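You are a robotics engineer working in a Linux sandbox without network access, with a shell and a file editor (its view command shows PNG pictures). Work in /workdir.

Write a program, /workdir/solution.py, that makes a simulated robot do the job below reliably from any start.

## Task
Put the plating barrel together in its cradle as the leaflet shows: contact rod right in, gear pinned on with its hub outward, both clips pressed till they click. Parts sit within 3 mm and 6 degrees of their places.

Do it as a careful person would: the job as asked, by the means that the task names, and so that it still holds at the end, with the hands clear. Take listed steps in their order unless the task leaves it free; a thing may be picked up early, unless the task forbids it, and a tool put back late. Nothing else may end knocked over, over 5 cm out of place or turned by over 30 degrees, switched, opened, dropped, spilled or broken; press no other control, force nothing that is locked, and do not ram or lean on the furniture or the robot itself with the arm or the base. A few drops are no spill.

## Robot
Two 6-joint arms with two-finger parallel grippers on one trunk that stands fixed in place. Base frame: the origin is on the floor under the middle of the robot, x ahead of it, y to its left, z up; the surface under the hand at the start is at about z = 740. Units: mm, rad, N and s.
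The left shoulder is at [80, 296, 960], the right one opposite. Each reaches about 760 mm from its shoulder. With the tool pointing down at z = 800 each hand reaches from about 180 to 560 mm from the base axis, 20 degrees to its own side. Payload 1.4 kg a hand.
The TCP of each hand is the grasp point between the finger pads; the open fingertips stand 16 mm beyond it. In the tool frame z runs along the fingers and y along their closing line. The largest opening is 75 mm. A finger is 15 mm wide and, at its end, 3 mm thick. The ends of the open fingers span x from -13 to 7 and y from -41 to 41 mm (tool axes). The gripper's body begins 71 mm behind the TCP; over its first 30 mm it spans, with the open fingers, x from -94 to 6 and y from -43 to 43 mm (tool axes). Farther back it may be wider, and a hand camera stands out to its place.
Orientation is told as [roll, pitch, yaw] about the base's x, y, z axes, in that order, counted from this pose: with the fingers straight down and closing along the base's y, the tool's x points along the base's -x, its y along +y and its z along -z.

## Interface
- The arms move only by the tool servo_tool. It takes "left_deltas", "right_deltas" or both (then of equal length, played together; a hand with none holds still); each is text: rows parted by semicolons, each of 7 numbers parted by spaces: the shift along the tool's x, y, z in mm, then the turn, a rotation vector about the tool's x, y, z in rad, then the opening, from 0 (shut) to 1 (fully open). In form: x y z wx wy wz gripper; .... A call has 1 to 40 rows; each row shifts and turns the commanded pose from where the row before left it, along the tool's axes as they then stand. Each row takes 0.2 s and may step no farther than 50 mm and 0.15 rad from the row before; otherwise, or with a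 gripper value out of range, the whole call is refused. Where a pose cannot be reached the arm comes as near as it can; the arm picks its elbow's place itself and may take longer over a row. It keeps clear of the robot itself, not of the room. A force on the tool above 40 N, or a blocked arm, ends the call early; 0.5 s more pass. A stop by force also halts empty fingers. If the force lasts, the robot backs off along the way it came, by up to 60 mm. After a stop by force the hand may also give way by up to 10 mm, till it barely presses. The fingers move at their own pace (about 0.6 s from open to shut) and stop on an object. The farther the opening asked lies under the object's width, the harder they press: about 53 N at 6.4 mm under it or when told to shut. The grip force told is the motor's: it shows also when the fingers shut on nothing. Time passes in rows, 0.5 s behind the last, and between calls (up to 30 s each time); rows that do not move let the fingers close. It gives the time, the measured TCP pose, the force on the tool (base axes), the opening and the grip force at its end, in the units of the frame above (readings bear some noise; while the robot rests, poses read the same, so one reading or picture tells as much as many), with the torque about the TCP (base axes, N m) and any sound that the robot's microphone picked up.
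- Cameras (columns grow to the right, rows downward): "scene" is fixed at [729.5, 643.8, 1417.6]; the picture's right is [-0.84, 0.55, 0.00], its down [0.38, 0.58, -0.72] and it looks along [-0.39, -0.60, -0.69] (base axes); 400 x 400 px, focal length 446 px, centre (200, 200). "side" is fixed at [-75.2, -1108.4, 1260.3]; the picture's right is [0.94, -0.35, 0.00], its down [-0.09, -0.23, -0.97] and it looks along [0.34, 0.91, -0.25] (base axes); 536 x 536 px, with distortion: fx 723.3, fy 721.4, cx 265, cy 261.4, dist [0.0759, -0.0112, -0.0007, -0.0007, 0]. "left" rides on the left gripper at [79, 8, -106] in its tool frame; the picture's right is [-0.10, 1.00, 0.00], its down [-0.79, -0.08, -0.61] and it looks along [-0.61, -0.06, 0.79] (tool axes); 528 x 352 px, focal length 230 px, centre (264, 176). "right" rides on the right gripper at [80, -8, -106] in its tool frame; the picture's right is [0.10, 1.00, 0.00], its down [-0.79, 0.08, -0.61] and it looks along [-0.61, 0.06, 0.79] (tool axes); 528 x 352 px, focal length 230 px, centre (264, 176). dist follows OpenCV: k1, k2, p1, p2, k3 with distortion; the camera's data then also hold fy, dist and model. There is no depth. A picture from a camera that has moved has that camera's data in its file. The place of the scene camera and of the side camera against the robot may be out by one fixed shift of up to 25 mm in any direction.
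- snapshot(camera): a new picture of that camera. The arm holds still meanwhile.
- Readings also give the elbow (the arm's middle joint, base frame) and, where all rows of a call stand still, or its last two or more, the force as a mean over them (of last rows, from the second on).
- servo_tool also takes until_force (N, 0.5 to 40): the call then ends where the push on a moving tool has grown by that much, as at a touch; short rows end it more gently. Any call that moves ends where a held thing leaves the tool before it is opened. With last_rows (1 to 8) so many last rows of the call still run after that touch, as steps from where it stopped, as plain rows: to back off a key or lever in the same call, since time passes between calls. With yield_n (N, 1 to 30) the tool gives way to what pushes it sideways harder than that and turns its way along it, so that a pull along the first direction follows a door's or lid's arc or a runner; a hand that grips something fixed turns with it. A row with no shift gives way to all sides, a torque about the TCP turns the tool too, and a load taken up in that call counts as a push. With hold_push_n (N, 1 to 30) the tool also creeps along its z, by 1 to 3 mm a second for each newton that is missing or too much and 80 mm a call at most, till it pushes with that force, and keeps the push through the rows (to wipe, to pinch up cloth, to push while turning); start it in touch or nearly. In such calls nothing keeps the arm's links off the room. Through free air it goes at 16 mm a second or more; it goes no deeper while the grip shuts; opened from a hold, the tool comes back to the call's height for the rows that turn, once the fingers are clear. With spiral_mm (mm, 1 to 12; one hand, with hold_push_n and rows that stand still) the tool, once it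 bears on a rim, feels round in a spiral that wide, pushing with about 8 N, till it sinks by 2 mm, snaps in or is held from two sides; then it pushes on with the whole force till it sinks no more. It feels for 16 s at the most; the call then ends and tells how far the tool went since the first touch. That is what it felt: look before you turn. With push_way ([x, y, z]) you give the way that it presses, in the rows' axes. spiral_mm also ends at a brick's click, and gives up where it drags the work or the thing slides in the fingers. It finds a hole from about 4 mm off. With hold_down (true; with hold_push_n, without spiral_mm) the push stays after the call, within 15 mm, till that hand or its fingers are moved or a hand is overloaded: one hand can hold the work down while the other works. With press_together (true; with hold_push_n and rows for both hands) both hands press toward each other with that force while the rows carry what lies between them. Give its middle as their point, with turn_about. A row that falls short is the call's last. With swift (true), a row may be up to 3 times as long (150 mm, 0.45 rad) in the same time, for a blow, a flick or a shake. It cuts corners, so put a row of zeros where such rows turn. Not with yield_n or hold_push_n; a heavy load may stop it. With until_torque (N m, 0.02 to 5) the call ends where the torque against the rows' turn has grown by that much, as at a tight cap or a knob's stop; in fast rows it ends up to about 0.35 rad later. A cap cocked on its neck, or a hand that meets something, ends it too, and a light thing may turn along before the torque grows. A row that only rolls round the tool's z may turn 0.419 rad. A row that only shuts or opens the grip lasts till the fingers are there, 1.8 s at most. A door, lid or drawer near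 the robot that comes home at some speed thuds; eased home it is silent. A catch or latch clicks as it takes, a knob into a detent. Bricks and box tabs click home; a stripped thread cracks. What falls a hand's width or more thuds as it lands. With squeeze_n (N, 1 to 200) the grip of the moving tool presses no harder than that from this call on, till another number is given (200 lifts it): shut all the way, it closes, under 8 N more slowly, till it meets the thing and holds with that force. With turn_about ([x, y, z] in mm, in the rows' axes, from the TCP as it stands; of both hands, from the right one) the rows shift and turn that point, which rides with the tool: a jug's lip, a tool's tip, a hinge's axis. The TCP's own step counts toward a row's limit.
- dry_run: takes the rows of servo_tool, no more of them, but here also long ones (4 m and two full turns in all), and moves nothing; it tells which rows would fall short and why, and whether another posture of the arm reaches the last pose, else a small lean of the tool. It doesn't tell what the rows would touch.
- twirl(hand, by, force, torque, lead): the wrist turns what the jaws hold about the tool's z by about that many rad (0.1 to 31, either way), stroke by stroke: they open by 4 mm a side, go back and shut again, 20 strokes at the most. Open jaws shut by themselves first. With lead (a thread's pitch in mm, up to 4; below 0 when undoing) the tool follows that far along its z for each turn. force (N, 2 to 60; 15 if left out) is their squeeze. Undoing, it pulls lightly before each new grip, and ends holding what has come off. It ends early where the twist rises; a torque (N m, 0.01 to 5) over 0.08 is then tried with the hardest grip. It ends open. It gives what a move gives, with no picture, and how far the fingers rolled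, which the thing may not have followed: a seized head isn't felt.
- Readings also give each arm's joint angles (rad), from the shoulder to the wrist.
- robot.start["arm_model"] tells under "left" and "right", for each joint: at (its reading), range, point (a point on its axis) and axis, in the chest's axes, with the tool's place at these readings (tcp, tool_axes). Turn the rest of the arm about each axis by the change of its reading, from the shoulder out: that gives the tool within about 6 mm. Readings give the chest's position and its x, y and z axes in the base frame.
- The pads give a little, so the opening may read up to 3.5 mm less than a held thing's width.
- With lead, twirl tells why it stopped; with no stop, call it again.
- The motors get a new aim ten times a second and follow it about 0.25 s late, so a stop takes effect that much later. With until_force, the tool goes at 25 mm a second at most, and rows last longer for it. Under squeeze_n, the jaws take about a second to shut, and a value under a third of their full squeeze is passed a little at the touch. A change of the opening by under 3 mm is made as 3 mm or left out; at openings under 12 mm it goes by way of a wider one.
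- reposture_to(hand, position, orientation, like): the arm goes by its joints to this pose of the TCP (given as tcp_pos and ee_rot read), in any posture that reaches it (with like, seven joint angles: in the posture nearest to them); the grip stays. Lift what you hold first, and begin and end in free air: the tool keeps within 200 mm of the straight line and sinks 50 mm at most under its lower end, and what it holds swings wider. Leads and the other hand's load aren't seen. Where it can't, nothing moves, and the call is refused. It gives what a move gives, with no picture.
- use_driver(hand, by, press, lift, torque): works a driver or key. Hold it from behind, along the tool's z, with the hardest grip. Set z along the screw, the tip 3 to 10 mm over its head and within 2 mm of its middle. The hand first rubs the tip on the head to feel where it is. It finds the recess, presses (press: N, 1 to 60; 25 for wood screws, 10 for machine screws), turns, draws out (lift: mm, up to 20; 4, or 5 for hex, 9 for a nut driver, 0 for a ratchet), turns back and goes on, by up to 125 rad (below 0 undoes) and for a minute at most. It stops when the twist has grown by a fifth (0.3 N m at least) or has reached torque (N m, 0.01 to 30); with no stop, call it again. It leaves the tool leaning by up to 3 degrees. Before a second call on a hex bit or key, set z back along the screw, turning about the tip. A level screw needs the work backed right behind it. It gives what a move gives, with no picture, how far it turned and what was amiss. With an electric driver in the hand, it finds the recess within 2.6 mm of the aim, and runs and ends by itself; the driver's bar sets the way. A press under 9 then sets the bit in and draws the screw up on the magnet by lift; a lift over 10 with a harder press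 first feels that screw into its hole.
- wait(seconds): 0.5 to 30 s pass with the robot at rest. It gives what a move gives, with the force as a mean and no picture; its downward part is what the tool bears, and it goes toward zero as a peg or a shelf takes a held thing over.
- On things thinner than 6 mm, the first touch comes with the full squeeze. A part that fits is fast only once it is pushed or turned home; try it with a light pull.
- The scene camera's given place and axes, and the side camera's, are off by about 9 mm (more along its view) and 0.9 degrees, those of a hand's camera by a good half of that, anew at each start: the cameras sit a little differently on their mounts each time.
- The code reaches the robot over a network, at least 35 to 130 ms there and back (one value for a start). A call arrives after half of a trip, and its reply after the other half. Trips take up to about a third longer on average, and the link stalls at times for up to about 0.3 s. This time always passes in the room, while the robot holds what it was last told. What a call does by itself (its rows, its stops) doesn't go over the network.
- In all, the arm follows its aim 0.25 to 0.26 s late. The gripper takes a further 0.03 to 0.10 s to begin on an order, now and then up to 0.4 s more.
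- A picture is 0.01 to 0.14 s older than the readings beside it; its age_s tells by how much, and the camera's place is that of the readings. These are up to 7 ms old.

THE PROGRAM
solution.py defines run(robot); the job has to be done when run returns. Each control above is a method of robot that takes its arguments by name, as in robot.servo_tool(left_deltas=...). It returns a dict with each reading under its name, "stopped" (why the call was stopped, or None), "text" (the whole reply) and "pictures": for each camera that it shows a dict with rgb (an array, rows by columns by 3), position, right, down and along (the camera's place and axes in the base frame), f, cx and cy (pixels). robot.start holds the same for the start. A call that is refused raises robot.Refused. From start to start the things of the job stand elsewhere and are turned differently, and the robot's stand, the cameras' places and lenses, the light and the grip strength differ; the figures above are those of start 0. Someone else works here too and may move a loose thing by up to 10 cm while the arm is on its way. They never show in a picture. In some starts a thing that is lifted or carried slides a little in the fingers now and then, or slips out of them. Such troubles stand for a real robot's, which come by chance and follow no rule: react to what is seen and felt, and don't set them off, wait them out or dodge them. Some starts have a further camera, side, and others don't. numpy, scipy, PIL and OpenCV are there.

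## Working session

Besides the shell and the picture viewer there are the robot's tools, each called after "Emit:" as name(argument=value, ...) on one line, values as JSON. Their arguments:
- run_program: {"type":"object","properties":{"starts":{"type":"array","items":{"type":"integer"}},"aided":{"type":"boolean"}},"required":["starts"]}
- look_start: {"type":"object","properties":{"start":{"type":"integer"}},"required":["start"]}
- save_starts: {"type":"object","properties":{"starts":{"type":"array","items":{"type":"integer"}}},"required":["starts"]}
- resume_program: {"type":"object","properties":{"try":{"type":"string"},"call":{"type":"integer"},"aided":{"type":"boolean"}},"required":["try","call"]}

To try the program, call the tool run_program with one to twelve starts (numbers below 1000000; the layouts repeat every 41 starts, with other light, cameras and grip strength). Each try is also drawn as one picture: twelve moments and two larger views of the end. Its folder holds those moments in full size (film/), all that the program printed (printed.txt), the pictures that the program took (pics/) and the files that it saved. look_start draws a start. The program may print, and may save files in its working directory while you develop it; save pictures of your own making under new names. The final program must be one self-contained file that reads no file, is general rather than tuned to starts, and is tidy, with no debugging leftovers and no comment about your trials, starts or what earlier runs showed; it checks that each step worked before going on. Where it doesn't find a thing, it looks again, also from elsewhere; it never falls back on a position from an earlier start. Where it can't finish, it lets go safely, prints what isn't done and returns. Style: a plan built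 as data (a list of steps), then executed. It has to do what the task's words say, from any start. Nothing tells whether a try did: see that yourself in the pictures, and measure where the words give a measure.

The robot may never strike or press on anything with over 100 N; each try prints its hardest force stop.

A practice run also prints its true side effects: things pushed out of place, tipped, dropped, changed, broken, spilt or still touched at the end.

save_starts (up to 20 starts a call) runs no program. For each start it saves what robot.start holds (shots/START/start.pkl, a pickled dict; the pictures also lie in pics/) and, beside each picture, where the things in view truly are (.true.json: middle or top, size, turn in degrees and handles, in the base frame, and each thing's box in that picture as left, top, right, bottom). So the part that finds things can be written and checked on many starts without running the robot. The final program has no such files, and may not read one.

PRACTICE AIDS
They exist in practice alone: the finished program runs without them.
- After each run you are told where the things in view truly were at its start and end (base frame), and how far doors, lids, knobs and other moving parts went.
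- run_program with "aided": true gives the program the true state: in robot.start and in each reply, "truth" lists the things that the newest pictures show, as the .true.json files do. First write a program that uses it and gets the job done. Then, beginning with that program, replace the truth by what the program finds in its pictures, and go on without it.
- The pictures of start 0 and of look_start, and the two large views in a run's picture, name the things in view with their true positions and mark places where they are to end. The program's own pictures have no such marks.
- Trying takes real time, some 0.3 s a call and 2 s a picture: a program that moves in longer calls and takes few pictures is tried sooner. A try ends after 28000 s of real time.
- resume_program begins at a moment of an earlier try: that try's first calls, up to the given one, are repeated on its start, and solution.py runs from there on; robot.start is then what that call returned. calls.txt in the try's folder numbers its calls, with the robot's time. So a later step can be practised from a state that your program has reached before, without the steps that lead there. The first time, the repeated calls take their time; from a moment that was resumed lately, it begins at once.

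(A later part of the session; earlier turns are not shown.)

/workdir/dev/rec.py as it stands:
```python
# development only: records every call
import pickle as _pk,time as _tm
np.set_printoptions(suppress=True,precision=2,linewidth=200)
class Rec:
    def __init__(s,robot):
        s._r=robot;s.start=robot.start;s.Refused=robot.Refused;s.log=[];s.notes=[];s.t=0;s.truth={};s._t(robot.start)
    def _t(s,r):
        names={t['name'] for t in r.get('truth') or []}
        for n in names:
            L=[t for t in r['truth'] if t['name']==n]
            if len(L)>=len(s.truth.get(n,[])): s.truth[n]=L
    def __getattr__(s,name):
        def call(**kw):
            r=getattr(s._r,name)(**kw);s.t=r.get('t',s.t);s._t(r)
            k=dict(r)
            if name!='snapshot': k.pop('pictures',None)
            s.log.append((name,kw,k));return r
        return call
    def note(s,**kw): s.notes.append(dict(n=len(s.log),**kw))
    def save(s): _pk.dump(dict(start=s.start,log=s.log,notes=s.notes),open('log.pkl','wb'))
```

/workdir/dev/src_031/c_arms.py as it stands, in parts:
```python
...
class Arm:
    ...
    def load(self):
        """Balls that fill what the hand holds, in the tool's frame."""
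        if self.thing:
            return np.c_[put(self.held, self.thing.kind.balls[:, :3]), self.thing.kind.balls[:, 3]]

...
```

View /workdir/v/m1.png

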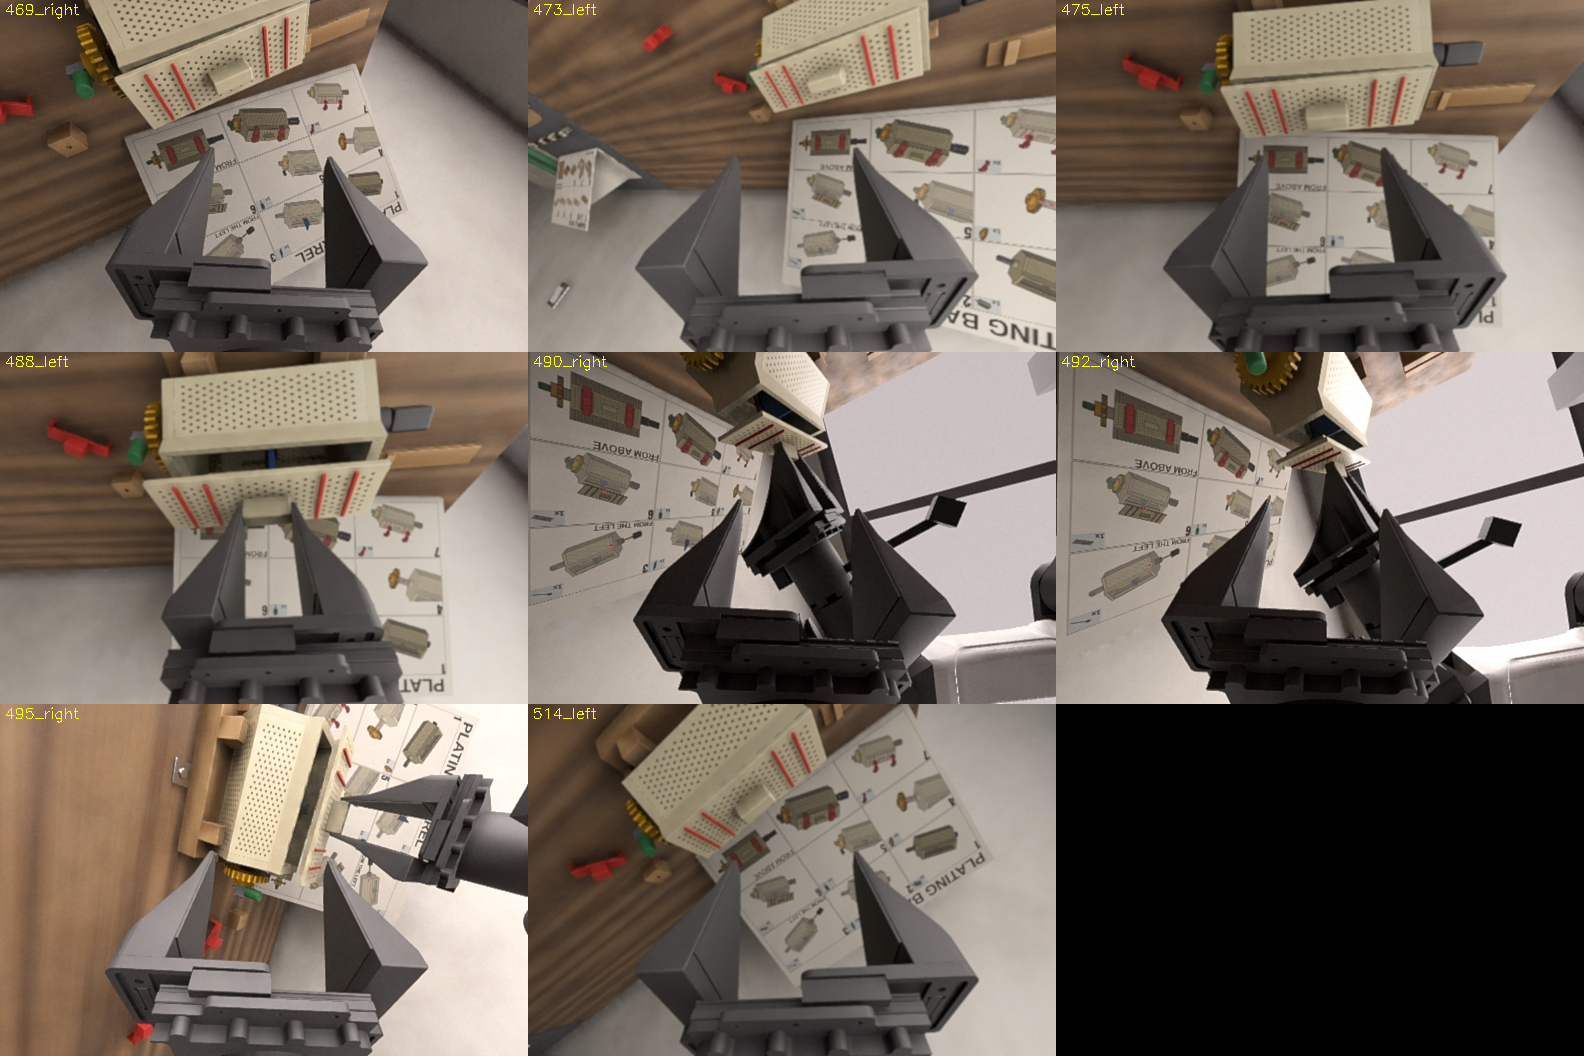

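View /workdir/v/m.png

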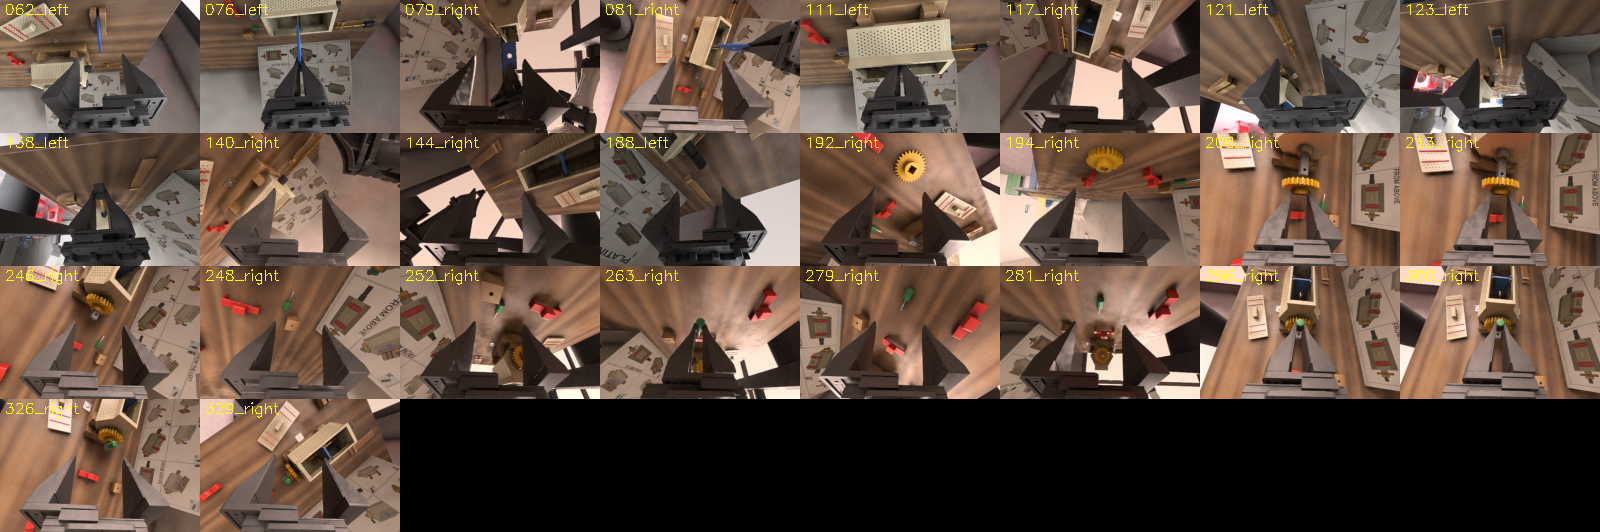

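```bash
cd /workdir; cat dev/mk.sh; cat dev/x4.py; cat dev/sm.sh; bash dev/mk.sh dev/x4.py; tail -5 solution.py
```

```text
#!/bin/bash
# usage: mk.sh extra.py  -> dev build of solution.py
cd /workdir; cat src/*.py dev/rec.py "$@" > solution.py; python -m py_compile solution.py
# development only: traces
_run=run;_T0=_tm.process_time();_KN={BAFFLE:'baffle plate',ROD:'contact rod',GEAR:'drive gear',PIN:'lock pin',DOOR:'barrel door',CLIP:'door clip'}
_F=[];_Fi=Fit.__init__
def _fi(s,shape,pictures,covers,*a):
    _Fi(s,shape,pictures,covers,*a);s.shape,s.covers,s.picture=shape,covers,pictures;_F.append(s);_F[:]=[f for f in _F[-60:] if f.picture is pictures]
    if shape is not DRUM and len(getattr(pictures,'fits',range(99)))<20: pictures.fits.append(s)
Fit.__init__=_fi
def _log(s,*a):
    with open('trace.txt','a') as f: print('%3d %4.0fs'%(len(s.robot.log),s.robot.t),*a,file=f)
def _over(s,sight,tag,pick):
    L=[f for f in _F if f.picture is sight.picture and pick(f)]
    if L:
        f=L[-1];s.robot.note(tag=tag,pic=sight.n,px=sight.picture.outline(f.shape,f.pose,f.covers)[1].astype(np.float32),q=f.quality,view=f.pose);return f
def _v(x,n=1): return '['+' '.join('%.*f'%(n,a) for a in x)+']'
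def _d(A,B): x=untwist(inv(A)@B);return _v(x[:3])+_v(x[3:]/DEG)
_As=Assembler
class Assembler(_As):
    def snap(s,arm):
        g=super().snap(arm);g.n=len(s.robot.log)-1;s.last=g;g.fits=g.picture.fits=[];getattr(s,'watched',[]).append(g);del getattr(s,'watched',[])[:-4]
        s.robot.note(tag='snap',pic=g.n,hand=arm.hand,posture=g.posture,width=g.width,errors=arm.errors,mount=arm.mount,cast=arm.cast,drum=s.drum,held=arm.held if arm.thing else None,
            things=[(KINDS.index(t.kind),t.pose,t.trust,t.state) for t in s.things],fixtures={k:v[1] for k,v in s.fixtures.items()});return g
    def err(s,t):
        T=s.robot.truth
        if t.pose is None or _KN[t.kind] not in T or 'barrel drum' not in T: return ''
        if not hasattr(s,'off'): s.off=s.drum[:3,3]-(np.array(T['barrel drum'][0]['centre'])+[0,13,-6])
        return min((t.middle-s.off-np.r_[x['centre'],750][:3] for x in T[_KN[t.kind]]),key=np.linalg.norm).round(1)
    def find_leaflet(s): super().find_leaflet();s.qs=_v([g.drum.quality if g.drum else 0 for g in s.sights[2:]],2)
    def survey(s):
        super().survey();_log(s,'survey cpu %.0f'%(_tm.process_time()-_T0),'drum',_v(s.drum[:3,3]),'leaflet',s.fixtures['leaflet'][0] is LEAFLET,_v((inv(s.drum)@s.fixtures['leaflet'][1])[:2,3],0),'q',s.qs,'cast',[_v(a.cast,2) for a in s.arms.values()])
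        for t in s.things: _log(s,'  ',t.kind.name,'%.2f'%t.trust,'' if t.pose is None else _v(put(inv(s.drum),t.middle),0),s.err(t))
    def locate(s,kind):
        t=super().locate(kind);_log(s,'locate',kind.name,'%.2f'%t.trust,_v(put(inv(s.drum),t.middle),0),s.err(t));_over(s,t.sight,'locate',lambda f:np.allclose(t.sight.camera@f.pose,t.pose));return t
    def choose(s,t,step):
        c,d=super().choose(t,step);k=t.kind;T=t.pose@k.grips[c.grip]
        _log(s,'choose',c.arm.hand,'exchange' if c.then else 'direct' if d else 'detour','merit %.1f width %.0f lean %.0f spot'%(c.merit,k.widths[c.grip],np.degrees(np.arcsin(-T[2,0]))),'cpu %.0f'%(_tm.process_time()-_T0));s.cur=t;s.was=t.pose;return c,d
    def lower(s,arm,tool,*hs):
        point=s.PADS
        if not arm.thing and len(hs)<2:
            f=_over(s,s.last,'pregrasp',lambda f:np.allclose(s.last.camera@f.pose,s.cur.pose));_log(s,' pregrasp q %.2f'%(f.quality if f else 0),_d(s.was,s.cur.pose),s.err(s.cur))
        h=super().lower(arm,tool,*hs);_log(s,' lower %.1f'%h,'miss',_v(s.miss(arm,tool,point)),'F',_v(arm.force,0));return h
    def grip(s,arm,o,**k): super().grip(arm,o,**k);_log(s,' grip %.0f -> %.1f'%(o,arm.width))
    def see_held(s,g):
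        a=g.arm;H=a.held;r=super().see_held(g);f=_over(s,g,'held',lambda f:np.allclose(a.mount@f.pose,a.held));k=a.thing.kind;m=f.quality if f else 0
        _log(s,' held %.2f'%m,'tip',_v(put(a.held,k.tip)-put(H,k.tip)),'turn',_v(untwist(a.held@inv(H))[3:]/DEG),'w %.1f'%a.width,'' if r else 'DOUBT');return r
    def by_ribs(s,g,step,drum,held):
        D=super().by_ribs(g,step,drum,held);s.ribs='ribs %.1f'%(inv(drum)@D)[1,3];return D
    def see_drum(s,g,step):
        s.ribs='';D,K=super().see_drum(g,step);L=[f for f in _F if f.picture is g.picture and f.shape is DRUM];f=max(L,key=lambda f:f.quality*min(1,f.amount/100)**.5);_over(s,g,'drum',lambda x:x is f)
        p=put(step.seat,step.kind.tip)-step.entry*step.way
        _log(s,' drum %.2f/%.0f'%(f.quality,f.amount),s.ribs,'mouth',_v(put(D,p)-put(s.drum,p)),_v(untwist(inv(s.drum)@D)[3:]/DEG));s.D=D;return D,K
    def true(s,c):
        T={};k=c.step.kind
        for t in s.robot.log[s.last.n][2].get('truth') or []: T.setdefault(t['name'],[]).append(t)
        if _KN[k] not in T or 'barrel drum' not in T or not c.arm.thing: return ''
        est=put(inv(c.drum)@c.arm.tool()@c.arm.held,k.middle);o=np.array(T['barrel drum'][0]['centre'])+[0,13,-6]
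        return 'ERR '+_v(min((est-(np.r_[t['centre'],0][:3]-o) for t in T[_KN[k]]),key=np.linalg.norm))
    def measure(s,c):
        r=super().measure(c);_log(s,' measured',bool(r),s.true(c));return r
    def move(s,c,depth,tries=0,*a):
        n=len(s.robot.log);super().move(c,depth,tries,*a);m=s.miss(c.arm,c.tool(depth),c.point)
        t='%.0f:%.1f%s%s'%(depth,c.reached,_v(np.delete(-m,np.abs(c.way).argmax())),'F%.0f'%c.push)+('*' if s.robot.log[-1][2].get('heard') else '')
        if hasattr(s,'rows'): s.rows.append(t)
        else: _log(s,'  move',t,'x%d'%(len(s.robot.log)-n),'aside',_v(np.zeros(3)+c.aside),'trim',_v(c.arm.trim[:3]))
    def bear(s,c,f):
        super().bear(c,f);m=s.miss(c.arm,c.tool(0),c.point);s.rows.append('f%.0f:%.1f%s%s'%(f,c.reached,_v(np.delete(-m,np.abs(c.way).argmax())),_v(c.arm.force,0))+('*' if s.robot.log[-1][2].get('heard') else ''))
    def _rows(s,name,f,*a):
        old=s.__dict__.get('rows');s.rows=[];r=None
        try: r=f(*a);return r
        finally:
            rows=s.rows;del s.rows
            if old is not None: s.rows=old
            _log(s,' '+name,(r<=0) if name=='advance' and r is not None else r,' '.join(rows if len(rows)<14 else rows[:8]+['..']+rows[-4:]))
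    def advance(s,*a): return s._rows('advance',super().advance,*a)
    def rub(s,c):
        n=len(s.robot.log);b=c.reached;r=super().rub(c);_log(s,' rub',r,'x%d'%(len(s.robot.log)-n),'%.1f -> %.1f'%(b,c.reached),'F%.0f'%c.push,_v(-s.miss(c.arm,c.tool(c.told),c.point)[:2]));return r
    def push_home(s,*a): return s._rows('push',super().push_home,*a)
    def in_line(s,c):
        r=super().in_line(c);_log(s,' in line',r,_v(put(inv(s.D)@c.arm.tool()@c.arm.held,c.step.kind.heel[0])));return r
    def rake(s,t):
        _log(s,'rake');s.cur=t;s.was=t.pose;super().rake(t);_log(s,'raked',_v(put(inv(s.drum),t.middle),0),[(_v(a.posture,2),_v(a.force,0)) for a in s.arms.values()])
    def pass_on(s,t,c):
        _log(s,'pass on',_v(c.goal[:3,3],0),'width %.0f'%t.kind.widths[c.then.grip]);s.watched=[]
        try: super().pass_on(t,c)
        finally:
            for g in s.watched:
                f=max(g.fits,key=lambda f:g.rate(t.kind,f,f.covers));s.robot.note(tag='pass',pic=g.n,px=g.picture.outline(f.shape,f.pose,f.covers)[1].astype(np.float32),q=f.quality,view=f.pose);_log(s,'  seen',g.n,'%.2f'%g.rate(t.kind,f,f.covers),_d(c.goal,g.camera@f.pose))
        _log(s,'passed')
    def put_away(s,a): _log(s,'put away');super().put_away(a)
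    def inspect(s,step,t):
        d=super().inspect(step,t);g=s.last;back=inv(g.camera)@s.D;L=[f for f in _F if f.picture is g.picture and f.shape is step.kind.shape]
        if L:
            f=max(L,key=lambda f:f.quality*min(1,.4+g.paint(step.kind,f.pose,f.covers)[0]));_over(s,g,'inspect',lambda x:x is f);P=inv(back)@f.pose
            tr=[(np.round(np.array(x['centre'])+getattr(s,'off',0)-s.drum[:3,3],1).tolist(),x['yaw'],x.get('tilt')) for x in s.robot.truth.get(_KN[step.kind],[]) if len(x['centre'])==3]
            _log(s,'inspect',d is not None,'q %.2f'%f.quality,_v(P[:3,3]-step.seat[:3,3]),_v(untwist(P@inv(step.seat))[3:]/DEG),tr)
        return d
    def watch(s,c):
        a=c.arm;H=a.held;s.watched=[];P=inv(c.drum)@a.tool()@H;super().watch(c);k=c.step.kind;q=[];Q=inv(c.drum)@a.tool()@a.held
        for g in s.watched:
            L=[f for f in g.fits if f.shape is k.shape];f=max(L,key=lambda f:f.quality*min(1,f.amount/100)**.5);q.append('%.2f/%.0f'%(f.quality,f.amount)+_v(unit(g.camera[:3,3]-put(a.tool()@H,k.tip))))
            s.robot.note(tag='watch',pic=g.n,px=g.picture.outline(f.shape,f.pose,f.covers)[1].astype(np.float32),q=f.quality,view=f.pose)
        _log(s,' watch',*q,'tip',_v(put(Q,k.tip)-put(P,k.tip)),'turn',_v(untwist(Q@inv(P))[3:]/DEG),s.true(c))
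    def press(s,*a): _log(s,'press');super().press(*a)
    def recover(s):
        if 'where it was' in repr(__import__('sys').exc_info()[1]): _log(s,[('%.2f/%.0f'%(f.quality,f.amount),_d(s.was,s.last.camera@f.pose)) for f in s.last.fits[:5]])
        _log(s,'TROUBLE',repr(__import__('sys').exc_info()[1]));super().recover()
    def carry_out(s,step):
        k=PLAN.index(step)
        if k>=STOP: raise Trouble('stop')
        if step in s.done: return
        _log(s,'STEP',k,step.name)
        with open('state%d.pkl'%k,'wb') as f: _P(f).dump(({a:b for a,b in s.__dict__.items() if a not in('robot','last','watched','rows')},s.robot.truth))
        super().carry_out(step)
_ID=[*KINDS,*PLAN,DRUM,JIG,LEAFLET,BAFFLE.holder,ROD.holder]
class _P(_pk.Pickler):
    def persistent_id(s,o):
        if isinstance(o,Sight): return 'none'
        if type(o) is Arm: return ('arm',o.hand,{k:v for k,v in o.__dict__.items()})
        if type(o) is Thing: return ('thing',id(o),dict(o.__dict__))
        for i,x in enumerate(_ID):
            if o is x: return i
        if type(o) is Shape: return ('shape',dict(o.__dict__))
class _U(_pk.Unpickler):
    seen={}
    def persistent_load(s,p):
        if p=='none': return None
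        if isinstance(p,int): return _ID[p]
        if p[0]=='shape': o=Shape(1);o.__dict__.update(p[1]);return o
        if p[:2] not in s.seen:
            o=s.seen[p[:2]]=Arm(p[1],s.start) if p[0]=='arm' else Thing(None);o.__dict__.update(p[2])
        return s.seen[p[:2]]
def _resume(s):
    u=_U(open(RESUME,'rb'));u.start=s.robot._first;d,s.robot.truth=u.load();s.__dict__.update(d);s.sights=[]
    for a in s.arms.values(): a.read(s.robot.start);a.cast=tuple(a.cast)
STOP=99;RESUME=None
def run(robot):
    R=Rec(robot)
    if RESUME:
        R._first=_pk.load(open(RESUME.rsplit('/',1)[0]+'/log.pkl','rb'))['start'];R.start={**R._first,**{k:v for k,v in robot.start.items() if k!='pictures'}};Assembler.survey=_resume
    try: _run(R)
    finally: R.save();print('t %.0f cpu %.0f MB %d'%(R.t,_tm.process_time()-_T0,__import__('resource').getrusage(0).ru_maxrss//1024))
#!/bin/bash
# per-step summary of runs: sm.sh 020
cd /workdir/runs; for d in $1_*; do echo -n "${d#*start}: "; awk '/STEP/{if(s!="")printf "%s| ",o; s=$4; o=substr("brgpdcc",$4+1,1)" "} /advance False/{o=o"a"} /push False/{o=o"P"} / rub /{o=o"r"} / watch /{o=o"w"} /s press/{o=o"p"} /TROUBLE/{o=o"T"} /choose.*detour/{o=o"d"} /s rake$/{o=o"K"} END{printf "%s  %s\n",o,$2}' $d/trace.txt; done
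    R=Rec(robot)
    if RESUME:
        R._first=_pk.load(open(RESUME.rsplit('/',1)[0]+'/log.pkl','rb'))['start'];R.start={**R._first,**{k:v for k,v in robot.start.items() if k!='pictures'}};Assembler.survey=_resume
    try: _run(R)
    finally: R.save();print('t %.0f cpu %.0f MB %d'%(R.t,_tm.process_time()-_T0,__import__('resource').getrusage(0).ru_maxrss//1024))
```

Emit:
run_program(starts=[1230,1233,1234,1239,1240,1241,1242,1243,1245,1246,1247,1248], aided=true)

```text
start 1230: the program ran to its end; ended at 944 s after 428 calls; force stops 0; side effects: none; picture: runs/032_start1230/film.png
truly, at the start (base frame, mm): baffle plate middle [375.0, 230.0, 785.0], turned -90.0 degrees; contact rod middle [595.0, 274.0, 755.0], turned 90.0 degrees; drive gear middle [391.0, -17.0, 749.0], turned 91.0 degrees; lock pin middle [559.0, -38.0, 746.0], turned 153.0 degrees; barrel door middle [496.0, 300.0, 753.0], turned -110.0 degrees; door clip middle [394.0, -82.0, 755.0], turned -83.0 degrees; door clip middle [463.0, -127.0, 755.0], turned 180.0 degrees
truly, at the end (base frame, mm): baffle plate middle [494.0, 101.0, 812.0], turned -156.0 degrees; contact rod middle [494.0, 144.0, 808.0], turned -2.0 degrees; drive gear middle [493.0, 7.0, 808.0], turned -67.0 degrees; lock pin middle [493.0, -11.0, 813.0], turned -160.0 degrees; barrel door middle [494.0, 100.0, 867.0], turned -90.0 degrees; door clip middle [494.0, 56.0, 867.0], turned -90.0 degrees; door clip middle [494.0, 146.0, 867.0], turned 89.0 degrees
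The barrel is put together.
t 944 cpu 139 MB 248

start 1233: the program ran to its end; ended at 715 s after 364 calls; force stops 0; side effects: none; picture: runs/032_start1233/film.png
truly, at the start (base frame, mm): baffle plate middle [325.0, 230.0, 785.0], turned -90.0 degrees; contact rod middle [545.0, 273.0, 755.0], turned 90.0 degrees; drive gear middle [312.0, -6.0, 749.0], turned -126.0 degrees; lock pin middle [467.0, -185.0, 746.0], turned -62.0 degrees; barrel door middle [412.0, 318.0, 753.0], turned 158.0 degrees; door clip middle [456.0, -131.0, 755.0], turned 59.0 degrees; door clip middle [384.0, -100.0, 755.0], turned -141.0 degrees; barrel drum middle [445.0, 87.0, 814.0], turned -90.0 degrees
truly, at the end (base frame, mm): baffle plate middle [445.0, 100.0, 812.0], turned 91.0 degrees; contact rod middle [446.0, 143.0, 808.0], turned -174.0 degrees; drive gear middle [444.0, 4.0, 808.0], turned 180.0 degrees; lock pin middle [444.0, -12.0, 813.0], turned -168.0 degrees; barrel door middle [445.0, 99.0, 867.0], turned 90.0 degrees; door clip middle [445.0, 144.0, 867.0], turned 89.0 degrees; door clip middle [445.0, 54.0, 867.0], turned -91.0 degrees
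The barrel is put together.
t 715 cpu 112 MB 257

start 1234: the program ran to its end; ended at 935 s after 426 calls; force stops 0; side effects: none; picture: runs/032_start1234/film.png
truly, at the start (base frame, mm): baffle plate middle [325.0, 80.0, 785.0], turned -90.0 degrees; contact rod middle [545.0, 123.0, 755.0], turned 90.0 degrees; drive gear middle [371.0, -249.0, 749.0], turned -5.0 degrees; lock pin middle [637.0, -315.0, 746.0], turned -154.0 degrees; barrel door middle [314.0, -46.0, 753.0], turned -88.0 degrees; door clip middle [463.0, -273.0, 755.0], turned 180.0 degrees; door clip middle [345.0, -345.0, 755.0], turned 177.0 degrees; barrel drum middle [445.0, -63.0, 814.0], turned -90.0 degrees
truly, at the end (base frame, mm): baffle plate middle [445.0, -49.0, 812.0], turned -94.0 degrees; contact rod middle [445.0, -5.0, 808.0], turned -173.0 degrees; drive gear middle [445.0, -143.0, 808.0], turned 180.0 degrees; lock pin middle [445.0, -160.0, 813.0], turned 166.0 degrees; barrel door middle [445.0, -48.0, 867.0], turned -90.0 degrees; door clip middle [445.0, -94.0, 867.0], turned -90.0 degrees; door clip middle [445.0, -4.0, 867.0], turned -91.0 degrees
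The barrel is put together.
t 935 cpu 160 MB 249

start 1239: the program ran to its end; ended at 838 s after 442 calls; force stops 0; side effects: none; picture: runs/032_start1239/film.png
truly, at the start (base frame, mm): baffle plate middle [425.0, 130.0, 785.0], turned -90.0 degrees; contact rod middle [645.0, 173.0, 755.0], turned 90.0 degrees; drive gear middle [527.0, -185.0, 749.0], turned -105.0 degrees; lock pin middle [671.0, -116.0, 746.0], turned -11.0 degrees; barrel door middle [415.0, -75.0, 753.0], turned 148.0 degrees; door clip middle [616.0, -182.0, 755.0], turned 16.0 degrees; door clip middle [504.0, -295.0, 755.0], turned 174.0 degrees; barrel drum middle [545.0, -13.0, 814.0], turned -90.0 degrees
truly, at the end (base frame, mm): baffle plate middle [545.0, 1.0, 812.0], turned -97.0 degrees; contact rod middle [546.0, 45.0, 808.0], turned -1.0 degrees; drive gear middle [545.0, -93.0, 808.0], turned -180.0 degrees; lock pin middle [545.0, -110.0, 813.0], turned 139.0 degrees; barrel door middle [546.0, 2.0, 867.0], turned 90.0 degrees; door clip middle [546.0, 46.0, 867.0], turned 89.0 degrees; door clip middle [545.0, -44.0, 867.0], turned 89.0 degrees
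The barrel is put together.
t 838 cpu 102 MB 256

start 1240: the program ran to its end; ended at 961 s after 435 calls; force stops 0; side effects: none; picture: runs/032_start1240/film.png
truly, at the start (base frame, mm): baffle plate middle [425.0, 230.0, 785.0], turned -90.0 degrees; contact rod middle [645.0, 274.0, 755.0], turned 90.0 degrees; drive gear middle [416.0, -45.0, 749.0], turned -67.0 degrees; lock pin middle [639.0, 1.0, 746.0], turned -96.0 degrees; barrel door middle [427.0, 114.0, 753.0], turned -73.0 degrees; door clip middle [521.0, -63.0, 755.0], turned -110.0 degrees; door clip middle [554.0, -216.0, 755.0], turned -25.0 degrees; barrel drum middle [545.0, 87.0, 814.0], turned -90.0 degrees
truly, at the end (base frame, mm): contact rod middle [545.0, 144.0, 808.0], turned -174.0 degrees; drive gear middle [546.0, 4.0, 808.0], turned 143.0 degrees; lock pin middle [546.0, -12.0, 813.0], turned 135.0 degrees; barrel door middle [546.0, 100.0, 867.0], turned -90.0 degrees; door clip middle [546.0, 54.0, 867.0], turned -90.0 degrees; door clip middle [545.0, 144.0, 867.0], turned 90.0 degrees
The barrel is put together.
t 961 cpu 149 MB 248

start 1241: the program ran to its end; ended at 763 s after 385 calls; force stops 0; side effects: none; picture: runs/032_start1241/film.png
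truly, at the start (base frame, mm): baffle plate middle [325.0, 130.0, 785.0], turned -90.0 degrees; contact rod middle [545.0, 174.0, 755.0], turned 90.0 degrees; drive gear middle [318.0, -134.0, 749.0], turned -138.0 degrees; lock pin middle [531.0, -123.0, 746.0], turned 87.0 degrees; barrel door middle [318.0, 41.0, 753.0], turned -164.0 degrees; door clip middle [385.0, -227.0, 755.0], turned -154.0 degrees; door clip middle [505.0, -244.0, 755.0], turned -102.0 degrees; barrel drum middle [445.0, -13.0, 814.0], turned -90.0 degrees
truly, at the end (base frame, mm): baffle plate middle [445.0, 2.0, 812.0], turned -172.0 degrees; contact rod middle [445.0, 47.0, 808.0], turned -174.0 degrees; drive gear middle [445.0, -95.0, 808.0], turned -180.0 degrees; lock pin middle [445.0, -110.0, 813.0], turned 145.0 degrees; barrel door middle [445.0, 1.0, 867.0], turned -90.0 degrees; door clip middle [445.0, 46.0, 867.0], turned -90.0 degrees; door clip middle [445.0, -44.0, 867.0], turned -91.0 degrees
The barrel is put together.
t 763 cpu 110 MB 244

start 1242: the program ran to its end; ended at 855 s after 409 calls; force stops 0; side effects: none; picture: runs/032_start1242/film.png
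truly, at the start (base frame, mm): baffle plate middle [275.0, 130.0, 785.0], turned -90.0 degrees; contact rod middle [495.0, 174.0, 755.0], turned 90.0 degrees; drive gear middle [277.0, -283.0, 749.0], turned -117.0 degrees; lock pin middle [489.0, -85.0, 746.0], turned -129.0 degrees; barrel door middle [305.0, 235.0, 753.0], turned 180.0 degrees; door clip middle [285.0, -89.0, 755.0], turned 22.0 degrees; door clip middle [357.0, -179.0, 755.0], turned 67.0 degrees; barrel drum middle [395.0, -13.0, 814.0], turned -90.0 degrees; barrel leaflet middle [631.0, 62.0, 873.0], turned -90.0 degrees
truly, at the end (base frame, mm): baffle plate middle [394.0, 0.0, 812.0], turned -97.0 degrees; contact rod middle [395.0, 45.0, 808.0], turned -5.0 degrees; drive gear middle [395.0, -94.0, 808.0], turned -31.0 degrees; lock pin middle [395.0, -111.0, 813.0], turned 129.0 degrees; barrel door middle [394.0, 1.0, 867.0], turned -90.0 degrees; door clip middle [395.0, -45.0, 867.0], turned -90.0 degrees; door clip middle [394.0, 45.0, 867.0], turned 90.0 degrees
The barrel is put together.
t 855 cpu 130 MB 252

start 1243: the program ran to its end; ended at 905 s after 480 calls; force stops 0; side effects: none; picture: runs/032_start1243/film.png
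truly, at the start (base frame, mm): baffle plate middle [425.0, 230.0, 785.0], turned -90.0 degrees; contact rod middle [645.0, 273.0, 755.0], turned 90.0 degrees; drive gear middle [443.0, -115.0, 749.0], turned -30.0 degrees; lock pin middle [581.0, -238.0, 746.0], turned 98.0 degrees; barrel door middle [421.0, 97.0, 753.0], turned -78.0 degrees; door clip middle [570.0, -103.0, 755.0], turned 95.0 degrees; door clip middle [518.0, -205.0, 755.0], turned -34.0 degrees
truly, at the end (base frame, mm): baffle plate middle [546.0, 101.0, 812.0], turned -93.0 degrees; contact rod middle [546.0, 145.0, 808.0], turned -6.0 degrees; drive gear middle [546.0, 7.0, 808.0], turned 115.0 degrees; lock pin middle [545.0, -10.0, 813.0], turned -177.0 degrees; barrel door middle [546.0, 101.0, 867.0], turned -90.0 degrees; door clip middle [546.0, 56.0, 867.0], turned 90.0 degrees; door clip middle [546.0, 146.0, 867.0], turned 90.0 degrees
The barrel is put together.
t 905 cpu 124 MB 260

start 1245: the program ran to its end; ended at 880 s after 418 calls; force stops 0; side effects: none; picture: runs/032_start1245/film.png
truly, at the start (base frame, mm): baffle plate middle [375.0, 180.0, 785.0], turned -90.0 degrees; contact rod middle [595.0, 223.0, 755.0], turned 90.0 degrees; drive gear middle [385.0, -81.0, 749.0], turned 114.0 degrees; lock pin middle [649.0, -228.0, 746.0], turned -109.0 degrees; barrel door middle [491.0, 239.0, 753.0], turned 111.0 degrees; door clip middle [505.0, -185.0, 755.0], turned -63.0 degrees; door clip middle [504.0, -236.0, 755.0], turned -107.0 degrees
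truly, at the end (base frame, mm): baffle plate middle [496.0, 51.0, 812.0], turned -92.0 degrees; contact rod middle [496.0, 95.0, 808.0], turned -6.0 degrees; drive gear middle [496.0, -43.0, 808.0], turned 0.0 degrees; lock pin middle [496.0, -60.0, 813.0], turned -179.0 degrees; barrel door middle [496.0, 51.0, 867.0], turned 90.0 degrees; door clip middle [496.0, 96.0, 867.0], turned -89.0 degrees; door clip middle [496.0, 6.0, 867.0], turned -90.0 degrees
door onto the collar: no free way for the left arm
The barrel is put together.
t 880 cpu 148 MB 251

start 1246: the program ran to its end; ended at 740 s after 368 calls; force stops 0; side effects: none; picture: runs/032_start1246/film.png
truly, at the start (base frame, mm): baffle plate middle [275.0, 130.0, 785.0], turned -90.0 degrees; contact rod middle [495.0, 174.0, 755.0], turned 90.0 degrees; drive gear middle [257.0, -137.0, 749.0], turned -32.0 degrees; lock pin middle [521.0, -260.0, 746.0], turned -29.0 degrees; barrel door middle [263.0, 1.0, 753.0], turned -70.0 degrees; door clip middle [487.0, -95.0, 755.0], turned -58.0 degrees; door clip middle [340.0, -175.0, 755.0], turned -16.0 degrees; barrel drum middle [395.0, -13.0, 814.0], turned -90.0 degrees; barrel leaflet middle [671.0, 36.0, 873.0], turned -88.0 degrees
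truly, at the end (base frame, mm): baffle plate middle [395.0, 0.0, 812.0], turned -94.0 degrees; contact rod middle [395.0, 45.0, 808.0], turned -174.0 degrees; drive gear middle [394.0, -93.0, 808.0], turned 180.0 degrees; lock pin middle [394.0, -111.0, 813.0], turned -176.0 degrees; barrel door middle [395.0, 0.0, 867.0], turned -90.0 degrees; door clip middle [395.0, 46.0, 867.0], turned -91.0 degrees; door clip middle [394.0, -44.0, 867.0], turned 90.0 degrees
door onto the collar: the door is not where it was
The barrel is put together.
t 740 cpu 132 MB 251

start 1247: the program ran to its end; ended at 977 s after 457 calls; force stops 0; side effects: none; picture: runs/032_start1247/film.png
truly, at the start (base frame, mm): baffle plate middle [375.0, 130.0, 785.0], turned -90.0 degrees; contact rod middle [595.0, 174.0, 755.0], turned 90.0 degrees; drive gear middle [447.0, -148.0, 749.0], turned 74.0 degrees; lock pin middle [660.0, -269.0, 746.0], turned 47.0 degrees; barrel door middle [356.0, 13.0, 753.0], turned -93.0 degrees; door clip middle [529.0, -174.0, 755.0], turned -162.0 degrees; door clip middle [448.0, -305.0, 755.0], turned -50.0 degrees; barrel drum middle [495.0, -13.0, 814.0], turned -90.0 degrees
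truly, at the end (base frame, mm): contact rod middle [495.0, 44.0, 808.0], turned -179.0 degrees; drive gear middle [495.0, -93.0, 808.0], turned 0.0 degrees; lock pin middle [496.0, -110.0, 813.0], turned 165.0 degrees; barrel door middle [495.0, 0.0, 867.0], turned -90.0 degrees; door clip middle [495.0, 46.0, 867.0], turned -90.0 degrees; door clip middle [496.0, -44.0, 867.0], turned -90.0 degrees
door onto the collar: the door is not where it was
The barrel is put together.
t 977 cpu 129 MB 252

start 1248: the program ran to its end; ended at 737 s after 349 calls; force stops 0; side effects: none; picture: runs/032_start1248/film.png
truly, at the start (base frame, mm): baffle plate middle [275.0, 130.0, 785.0], turned -90.0 degrees; contact rod middle [495.0, 173.0, 755.0], turned 90.0 degrees; drive gear middle [307.0, -234.0, 749.0], turned -156.0 degrees; lock pin middle [484.0, -320.0, 746.0], turned -109.0 degrees; barrel door middle [258.0, 11.0, 753.0], turned -122.0 degrees; door clip middle [343.0, -160.0, 755.0], turned -121.0 degrees; door clip middle [398.0, -279.0, 755.0], turned -21.0 degrees; barrel drum middle [395.0, -13.0, 814.0], turned -90.0 degrees; barrel leaflet middle [639.0, 20.0, 873.0], turned -91.0 degrees
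truly, at the end (base frame, mm): baffle plate middle [395.0, 1.0, 812.0], turned -94.0 degrees; contact rod middle [395.0, 45.0, 808.0], turned -6.0 degrees; drive gear middle [394.0, -93.0, 808.0], turned 180.0 degrees; barrel door middle [395.0, 2.0, 867.0], turned -90.0 degrees; door clip middle [395.0, -44.0, 867.0], turned -91.0 degrees; door clip middle [395.0, 46.0, 867.0], turned 90.0 degrees
The barrel is put together.
t 737 cpu 158 MB 284
```

```bash
cd /workdir; bash dev/sm.sh 032; for d in runs/032_*; do python - "$d" <<'E'
import sys,pickle
L=pickle.load(open(sys.argv[1]+'/log.pkl','rb'))
print(sys.argv[1][-4:],[(i,r[2].get('heard')) for i,r in enumerate(L['log']) if isinstance(r[2],dict) and r[2].get('heard')])
E
done; grep -n "inspect" runs/032_start1248/trace.txt; grep -B8 -A8 TROUBLE runs/032_start1245/trace.txt | cut -c1-220
```

```text
1230: b war| r wp| g w| p d| d w| c | c   935s
1233: b w| r w| g w| p | d w| c a| c a  708s
1234: b warararararara| r w| g | p d| d w| c | c w  926s
1239: b warar| r wp| g | p d| d w| c | c d  830s
1240: b w| r wp| g w| p dKdw| d w| c | c d  954s
1241: b war| r w| g | p d| d w| c | c w  755s
1242: b warar| r w| g | p d| d w| c | c w  846s
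1243: b wararar| r wp| g aa| p d| d w| c a| c d  899s
1245: b w| r wp| g | p w| d Tw| c | c d  871s
1246: b w| r w| g | p | d Tw| c | c   733s
1247: b wp| r wp| g | p d| d Tw| c | c d  969s
1248: b war| r w| g a| p | d w| c | c w  728s
1230 [(377, 'snap'), (423, 'snap')]
1233 [(312, 'snap'), (359, 'snap')]
1234 [(375, 'snap'), (421, 'snap')]
1239 [(361, 'snap'), (437, 'snap')]
1240 [(361, 'snap'), (430, 'snap')]
1241 [(334, 'snap'), (380, 'snap')]
1242 [(365, 'snap'), (404, 'snap')]
1243 [(402, 'snap'), (475, 'snap')]
1245 [(347, 'snap'), (413, 'snap')]
1246 [(321, 'snap'), (363, 'snap')]
1247 [(380, 'snap'), (452, 'snap')]
1248 [(302, 'snap'), (344, 'snap')]
30: 92  207s inspect True q 0.39 [-0.6 -0.4 0.1] [0.7 0.4 -0.3] [([0.0, -1.0, 4.0], 105.0, 90)]
49:148  295s inspect True q 0.49 [-0.6 0.9 -0.3] [-0.9 -1.3 0.3] [([1.0, 43.0, 0.0], -39.0, 90)]
69:193  370s inspect True q 0.41 [0.1 0.0 -0.0] [0.3 -0.0 0.2] [([0.0, -93.0, 0.0], -180.0, 90)]
87:227  425s inspect True q 0.47 [-0.3 0.7 -0.6] [0.5 0.1 0.0] [([-2.0, -110.0, 5.0], 179.0, 0)]
105:268  560s inspect True q 0.45 [0.1 0.5 -0.9] [0.7 0.4 0.4] [([0.0, 2.0, 59.0], -90.0, 0)]
246  537s  drum 0.58/225  mouth [0.6 1.1 0.9] [-0.1 -0.2 0.2]
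246  537s inspect True q 0.55 [-0.5 0.2 0.3] [0.5 -0.1 0.0] [([1.0, -110.0, 5.0], -179.0, 0)]
246  537s STEP 4 door onto the collar
249  550s locate door 0.55 [-27 167 -55] [-2.3 -1.5 -0.1]
249  550s choose left direct merit 1.4 width 12 lean 30 spot cpu 86
251  557s  pregrasp q 0.47 [2.0 0.8 0.6][0.3 -0.2 0.4] [-0.7 -0.2  0.5]
257  564s  lower -0.1 miss [-0.3 -0.3 0.1] F [-2 0 1]
258  566s  grip 0 -> 11.4
259  568s TROUBLE NoWay('no free way for the left arm')
260  586s put away
271  598s  lower 1.2 miss [-0.6 -0.0 -1.2] F [-4 1 3]
273  601s  grip 31 -> 31.4
276  607s locate door 0.61 [-25 168 -55] [-2.  -1.  -0.1]
276  607s choose left direct merit 1.0 width 12 lean 29 spot cpu 109
278  616s  pregrasp q 0.59 [0.8 1.1 0.4][-0.5 0.3 0.2] [-1.6  0.4  0.3]
285  624s  lower 0.5 miss [-0.5 0.3 -0.5] F [-1 1 2]
286  626s  grip 0 -> 11.4
```

```bash
cd /workdir; sed -n '/STEP 0/,/STEP 1/p' runs/032_start1234/trace.txt | cut -c1-260; sed -n '/STEP 4/,/STEP 5/p' runs/032_start1245/trace.txt | cut -c1-200 | tail -22
```

```text
 42  133s STEP 0 baffle into its slot
 45  145s locate baffle 0.76 [-122 129 -23] [-2.5 -1.1  0.4]
 45  145s choose right direct merit 2.2 width 4 lean 24 spot cpu 43
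 48  166s  pregrasp q 0.47 [-6.0 1.7 -0.0][-0.1 -0.1 4.4] [-8.5  0.6  0.3]
 55  173s  lower -1.2 miss [-0.1 -0.7 1.2] F [-1 -2 0]
 56  175s  grip 0 -> 3.0
 60  183s   move 102:101.2[-0.5 -0.1]F1 x2 aside [0.0 0.0 0.0] trim [0.8 0.9 0.7]
 61  183s  drum 0.51/260  mouth [1.1 -0.3 0.7] [0.2 -0.4 -0.0]
 61  183s  measured False ERR [-7.1 -0.5 0.0]
 63  189s  drum 0.58/109  mouth [-1.6 -0.9 -0.5] [-0.2 -0.1 -0.2]
 66  212s  drum 0.58/284  mouth [-1.3 -1.7 -1.4] [-0.0 0.0 -0.2]
 67  218s  watch 0.71/94[-0.1 1.0 0.2] 0.74/87[-0.9 0.3 0.4] tip [8.2 0.4 1.0] turn [0.4 -0.4 0.1] ERR [-0.1 -0.4 -0.0]
 70  222s   move 94:93.1[-0.6 0.2]F1 x3 aside [0.0 0.0 0.0] trim [2.0 0.7 0.6]
 75  227s  advance False 92:90.6[-0.4 0.5]F0 89:89.0[0.2 0.2]F-0 87:87.7[0.3 0.6]F3 84:87.3[3.6 -0.3]F4 82:86.6[2.6 1.3]F7
 78  236s  rub False x3 86.6 -> 86.7 F5 [6.0 3.5]
 80  238s   move 92:95.4[0.4 0.5]F-2 x2 aside [1.5 0.0 0.0] trim [-1.6 -0.5 0.7]
 85  243s  advance False 90:93.4[-1.2 -0.4]F0 87:90.9[-2.1 -0.9]F1 85:88.1[-1.4 -0.2]F1 82:86.9[-0.1 -0.5]F4 80:86.3[2.9 -0.2]F11
 87  249s  rub False x2 86.3 -> 86.1 F4 [6.7 1.9]
 89  251s   move 92:92.1[0.8 -0.5]F0 x2 aside [-1.5 0.0 0.0] trim [-0.9 -0.4 0.8]
 92  254s  advance False 90:90.0[-1.1 -1.6]F-0 87:89.5[-1.1 -1.1]F1 85:87.5[-1.4 -0.6]F7
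 95  263s  rub True x3 87.5 -> 84.3 F1 [-0.6 3.2]
 98  266s  advance False 82:82.2[-0.5 3.3]F-1 80:81.1[-0.4 2.9]F3 77:80.8[0.2 2.0]F6
101  275s  rub False x3 80.8 -> 80.6 F7 [0.8 3.4]
103  278s   move 86:87.7[0.5 2.9]F-1 x2 aside [-0.1 0.0 0.0] trim [0.3 -1.9 0.8]
106  281s  advance False 84:87.2[0.1 2.8]F2 81:86.5[3.5 2.4]F5 79:85.9[3.9 1.9]F6
108  287s  rub False x2 85.9 -> 86.0 F4 [4.9 1.3]
110  289s   move 86:87.6[1.0 -0.3]F-2 x2 aside [-2.9 0.0 0.0] trim [-2.6 -3.8 0.8]
117  296s  advance False 84:85.9[-0.5 -0.7]F2 81:83.8[-1.0 -1.0]F2 79:82.2[-1.5 -1.0]F1 76:78.7[-0.6 -0.1]F-2 74:77.0[0.3 0.2]F2 71:75.0[-0.4 0.3]F2 69:73.7[0.5 0.3]F6
118  299s  rub True x1 73.7 -> 69.3 F-1 [0.6 0.1]
127  308s  advance False 61:64.5[0.3 -0.1]F1 53:56.4[0.7 -0.2]F2 45:48.2[0.6 -0.1]F2 37:40.4[0.9 -0.3]F2 29:32.2[0.7 0.1]F1 21:24.1[0.9 -0.7]F1 13:16.5[1.0 -0.3]F3 5:9.3[0.9 -0.5]F5 -1:8.0[0.6 -0.6]F16
128  309s  push True 
129  309s  drum 0.50/301  mouth [-0.9 0.6 -0.4] [0.1 -0.3 0.3]
129  309s  in line True [-0.2 -0.5 55.9]
130  311s  grip 10 -> 10.0
134  324s  drum 0.55/163  mouth [-1.8 -1.4 -0.7] [-0.2 -0.1 -0.2]
134  324s inspect True q 0.48 [-2.0 -0.6 -0.5] [0.3 0.3 -0.1] [([-1.0, 0.0, 4.0], 169.0, 90)]
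134  324s STEP 1 contact rod right in
259  568s TROUBLE NoWay('no free way for the left arm')
260  586s put away
271  598s  lower 1.2 miss [-0.6 -0.0 -1.2] F [-4 1 3]
273  601s  grip 31 -> 31.4
276  607s locate door 0.61 [-25 168 -55] [-2.  -1.  -0.1]
276  607s choose left direct merit 1.0 width 12 lean 29 spot cpu 109
278  616s  pregrasp q 0.59 [0.8 1.1 0.4][-0.5 0.3 0.2] [-1.6  0.4  0.3]
285  624s  lower 0.5 miss [-0.5 0.3 -0.5] F [-1 1 2]
286  626s  grip 0 -> 11.4
291  649s   move 19:16.6[-0.1 0.8]F-2 x2 aside [0.0 0.0 0.0] trim [-0.0 -0.9 2.0]
292  649s  drum 0.80/31  mouth [1.9 1.6 0.7] [-0.2 -0.1 0.2]
292  649s  measured False ERR [0.1 0.0 -0.3]
294  657s  drum 0.50/150  mouth [-0.4 1.0 -0.4] [-0.1 -0.2 -0.1]
297  676s  drum 0.55/130  mouth [-0.4 0.8 0.4] [-0.1 0.1 0.2]
298  682s  watch 0.45/196[-0.9 0.2 0.3] 0.46/222[-0.4 -0.9 0.2] tip [0.5 -0.3 1.9] turn [-0.4 0.0 -0.0] ERR [-0.4 -0.2 -0.4]
299  684s   move 12:11.4[0.2 0.3]F0 x1 aside [0.0 0.0 0.0] trim [-0.0 -0.9 2.0]
303  688s  advance True 9:7.5[-0.2 0.8]F-0 6:6.1[0.1 0.6]F0 4:2.2[-0.7 0.1]F-2 2:0.5[-1.2 -0.3]F1
307  692s  push True f4:-0.8[-1.4 -0.9][3 -1 2] f6:-1.7[-1.3 -1.0][-6 2 1] f9:-2.5[-1.5 -1.0][-5 3 6]
308  693s  grip 31 -> 31.4
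311  699s  drum 0.76/92  mouth [0.5 0.7 0.9] [-0.3 0.2 -0.1]
311  699s inspect True q 0.37 [-0.0 -0.5 -0.0] [0.2 0.5 0.5] [([1.0, 1.0, 59.0], 90.0, 0)]
311  699s STEP 5 clip at the gear's end
```

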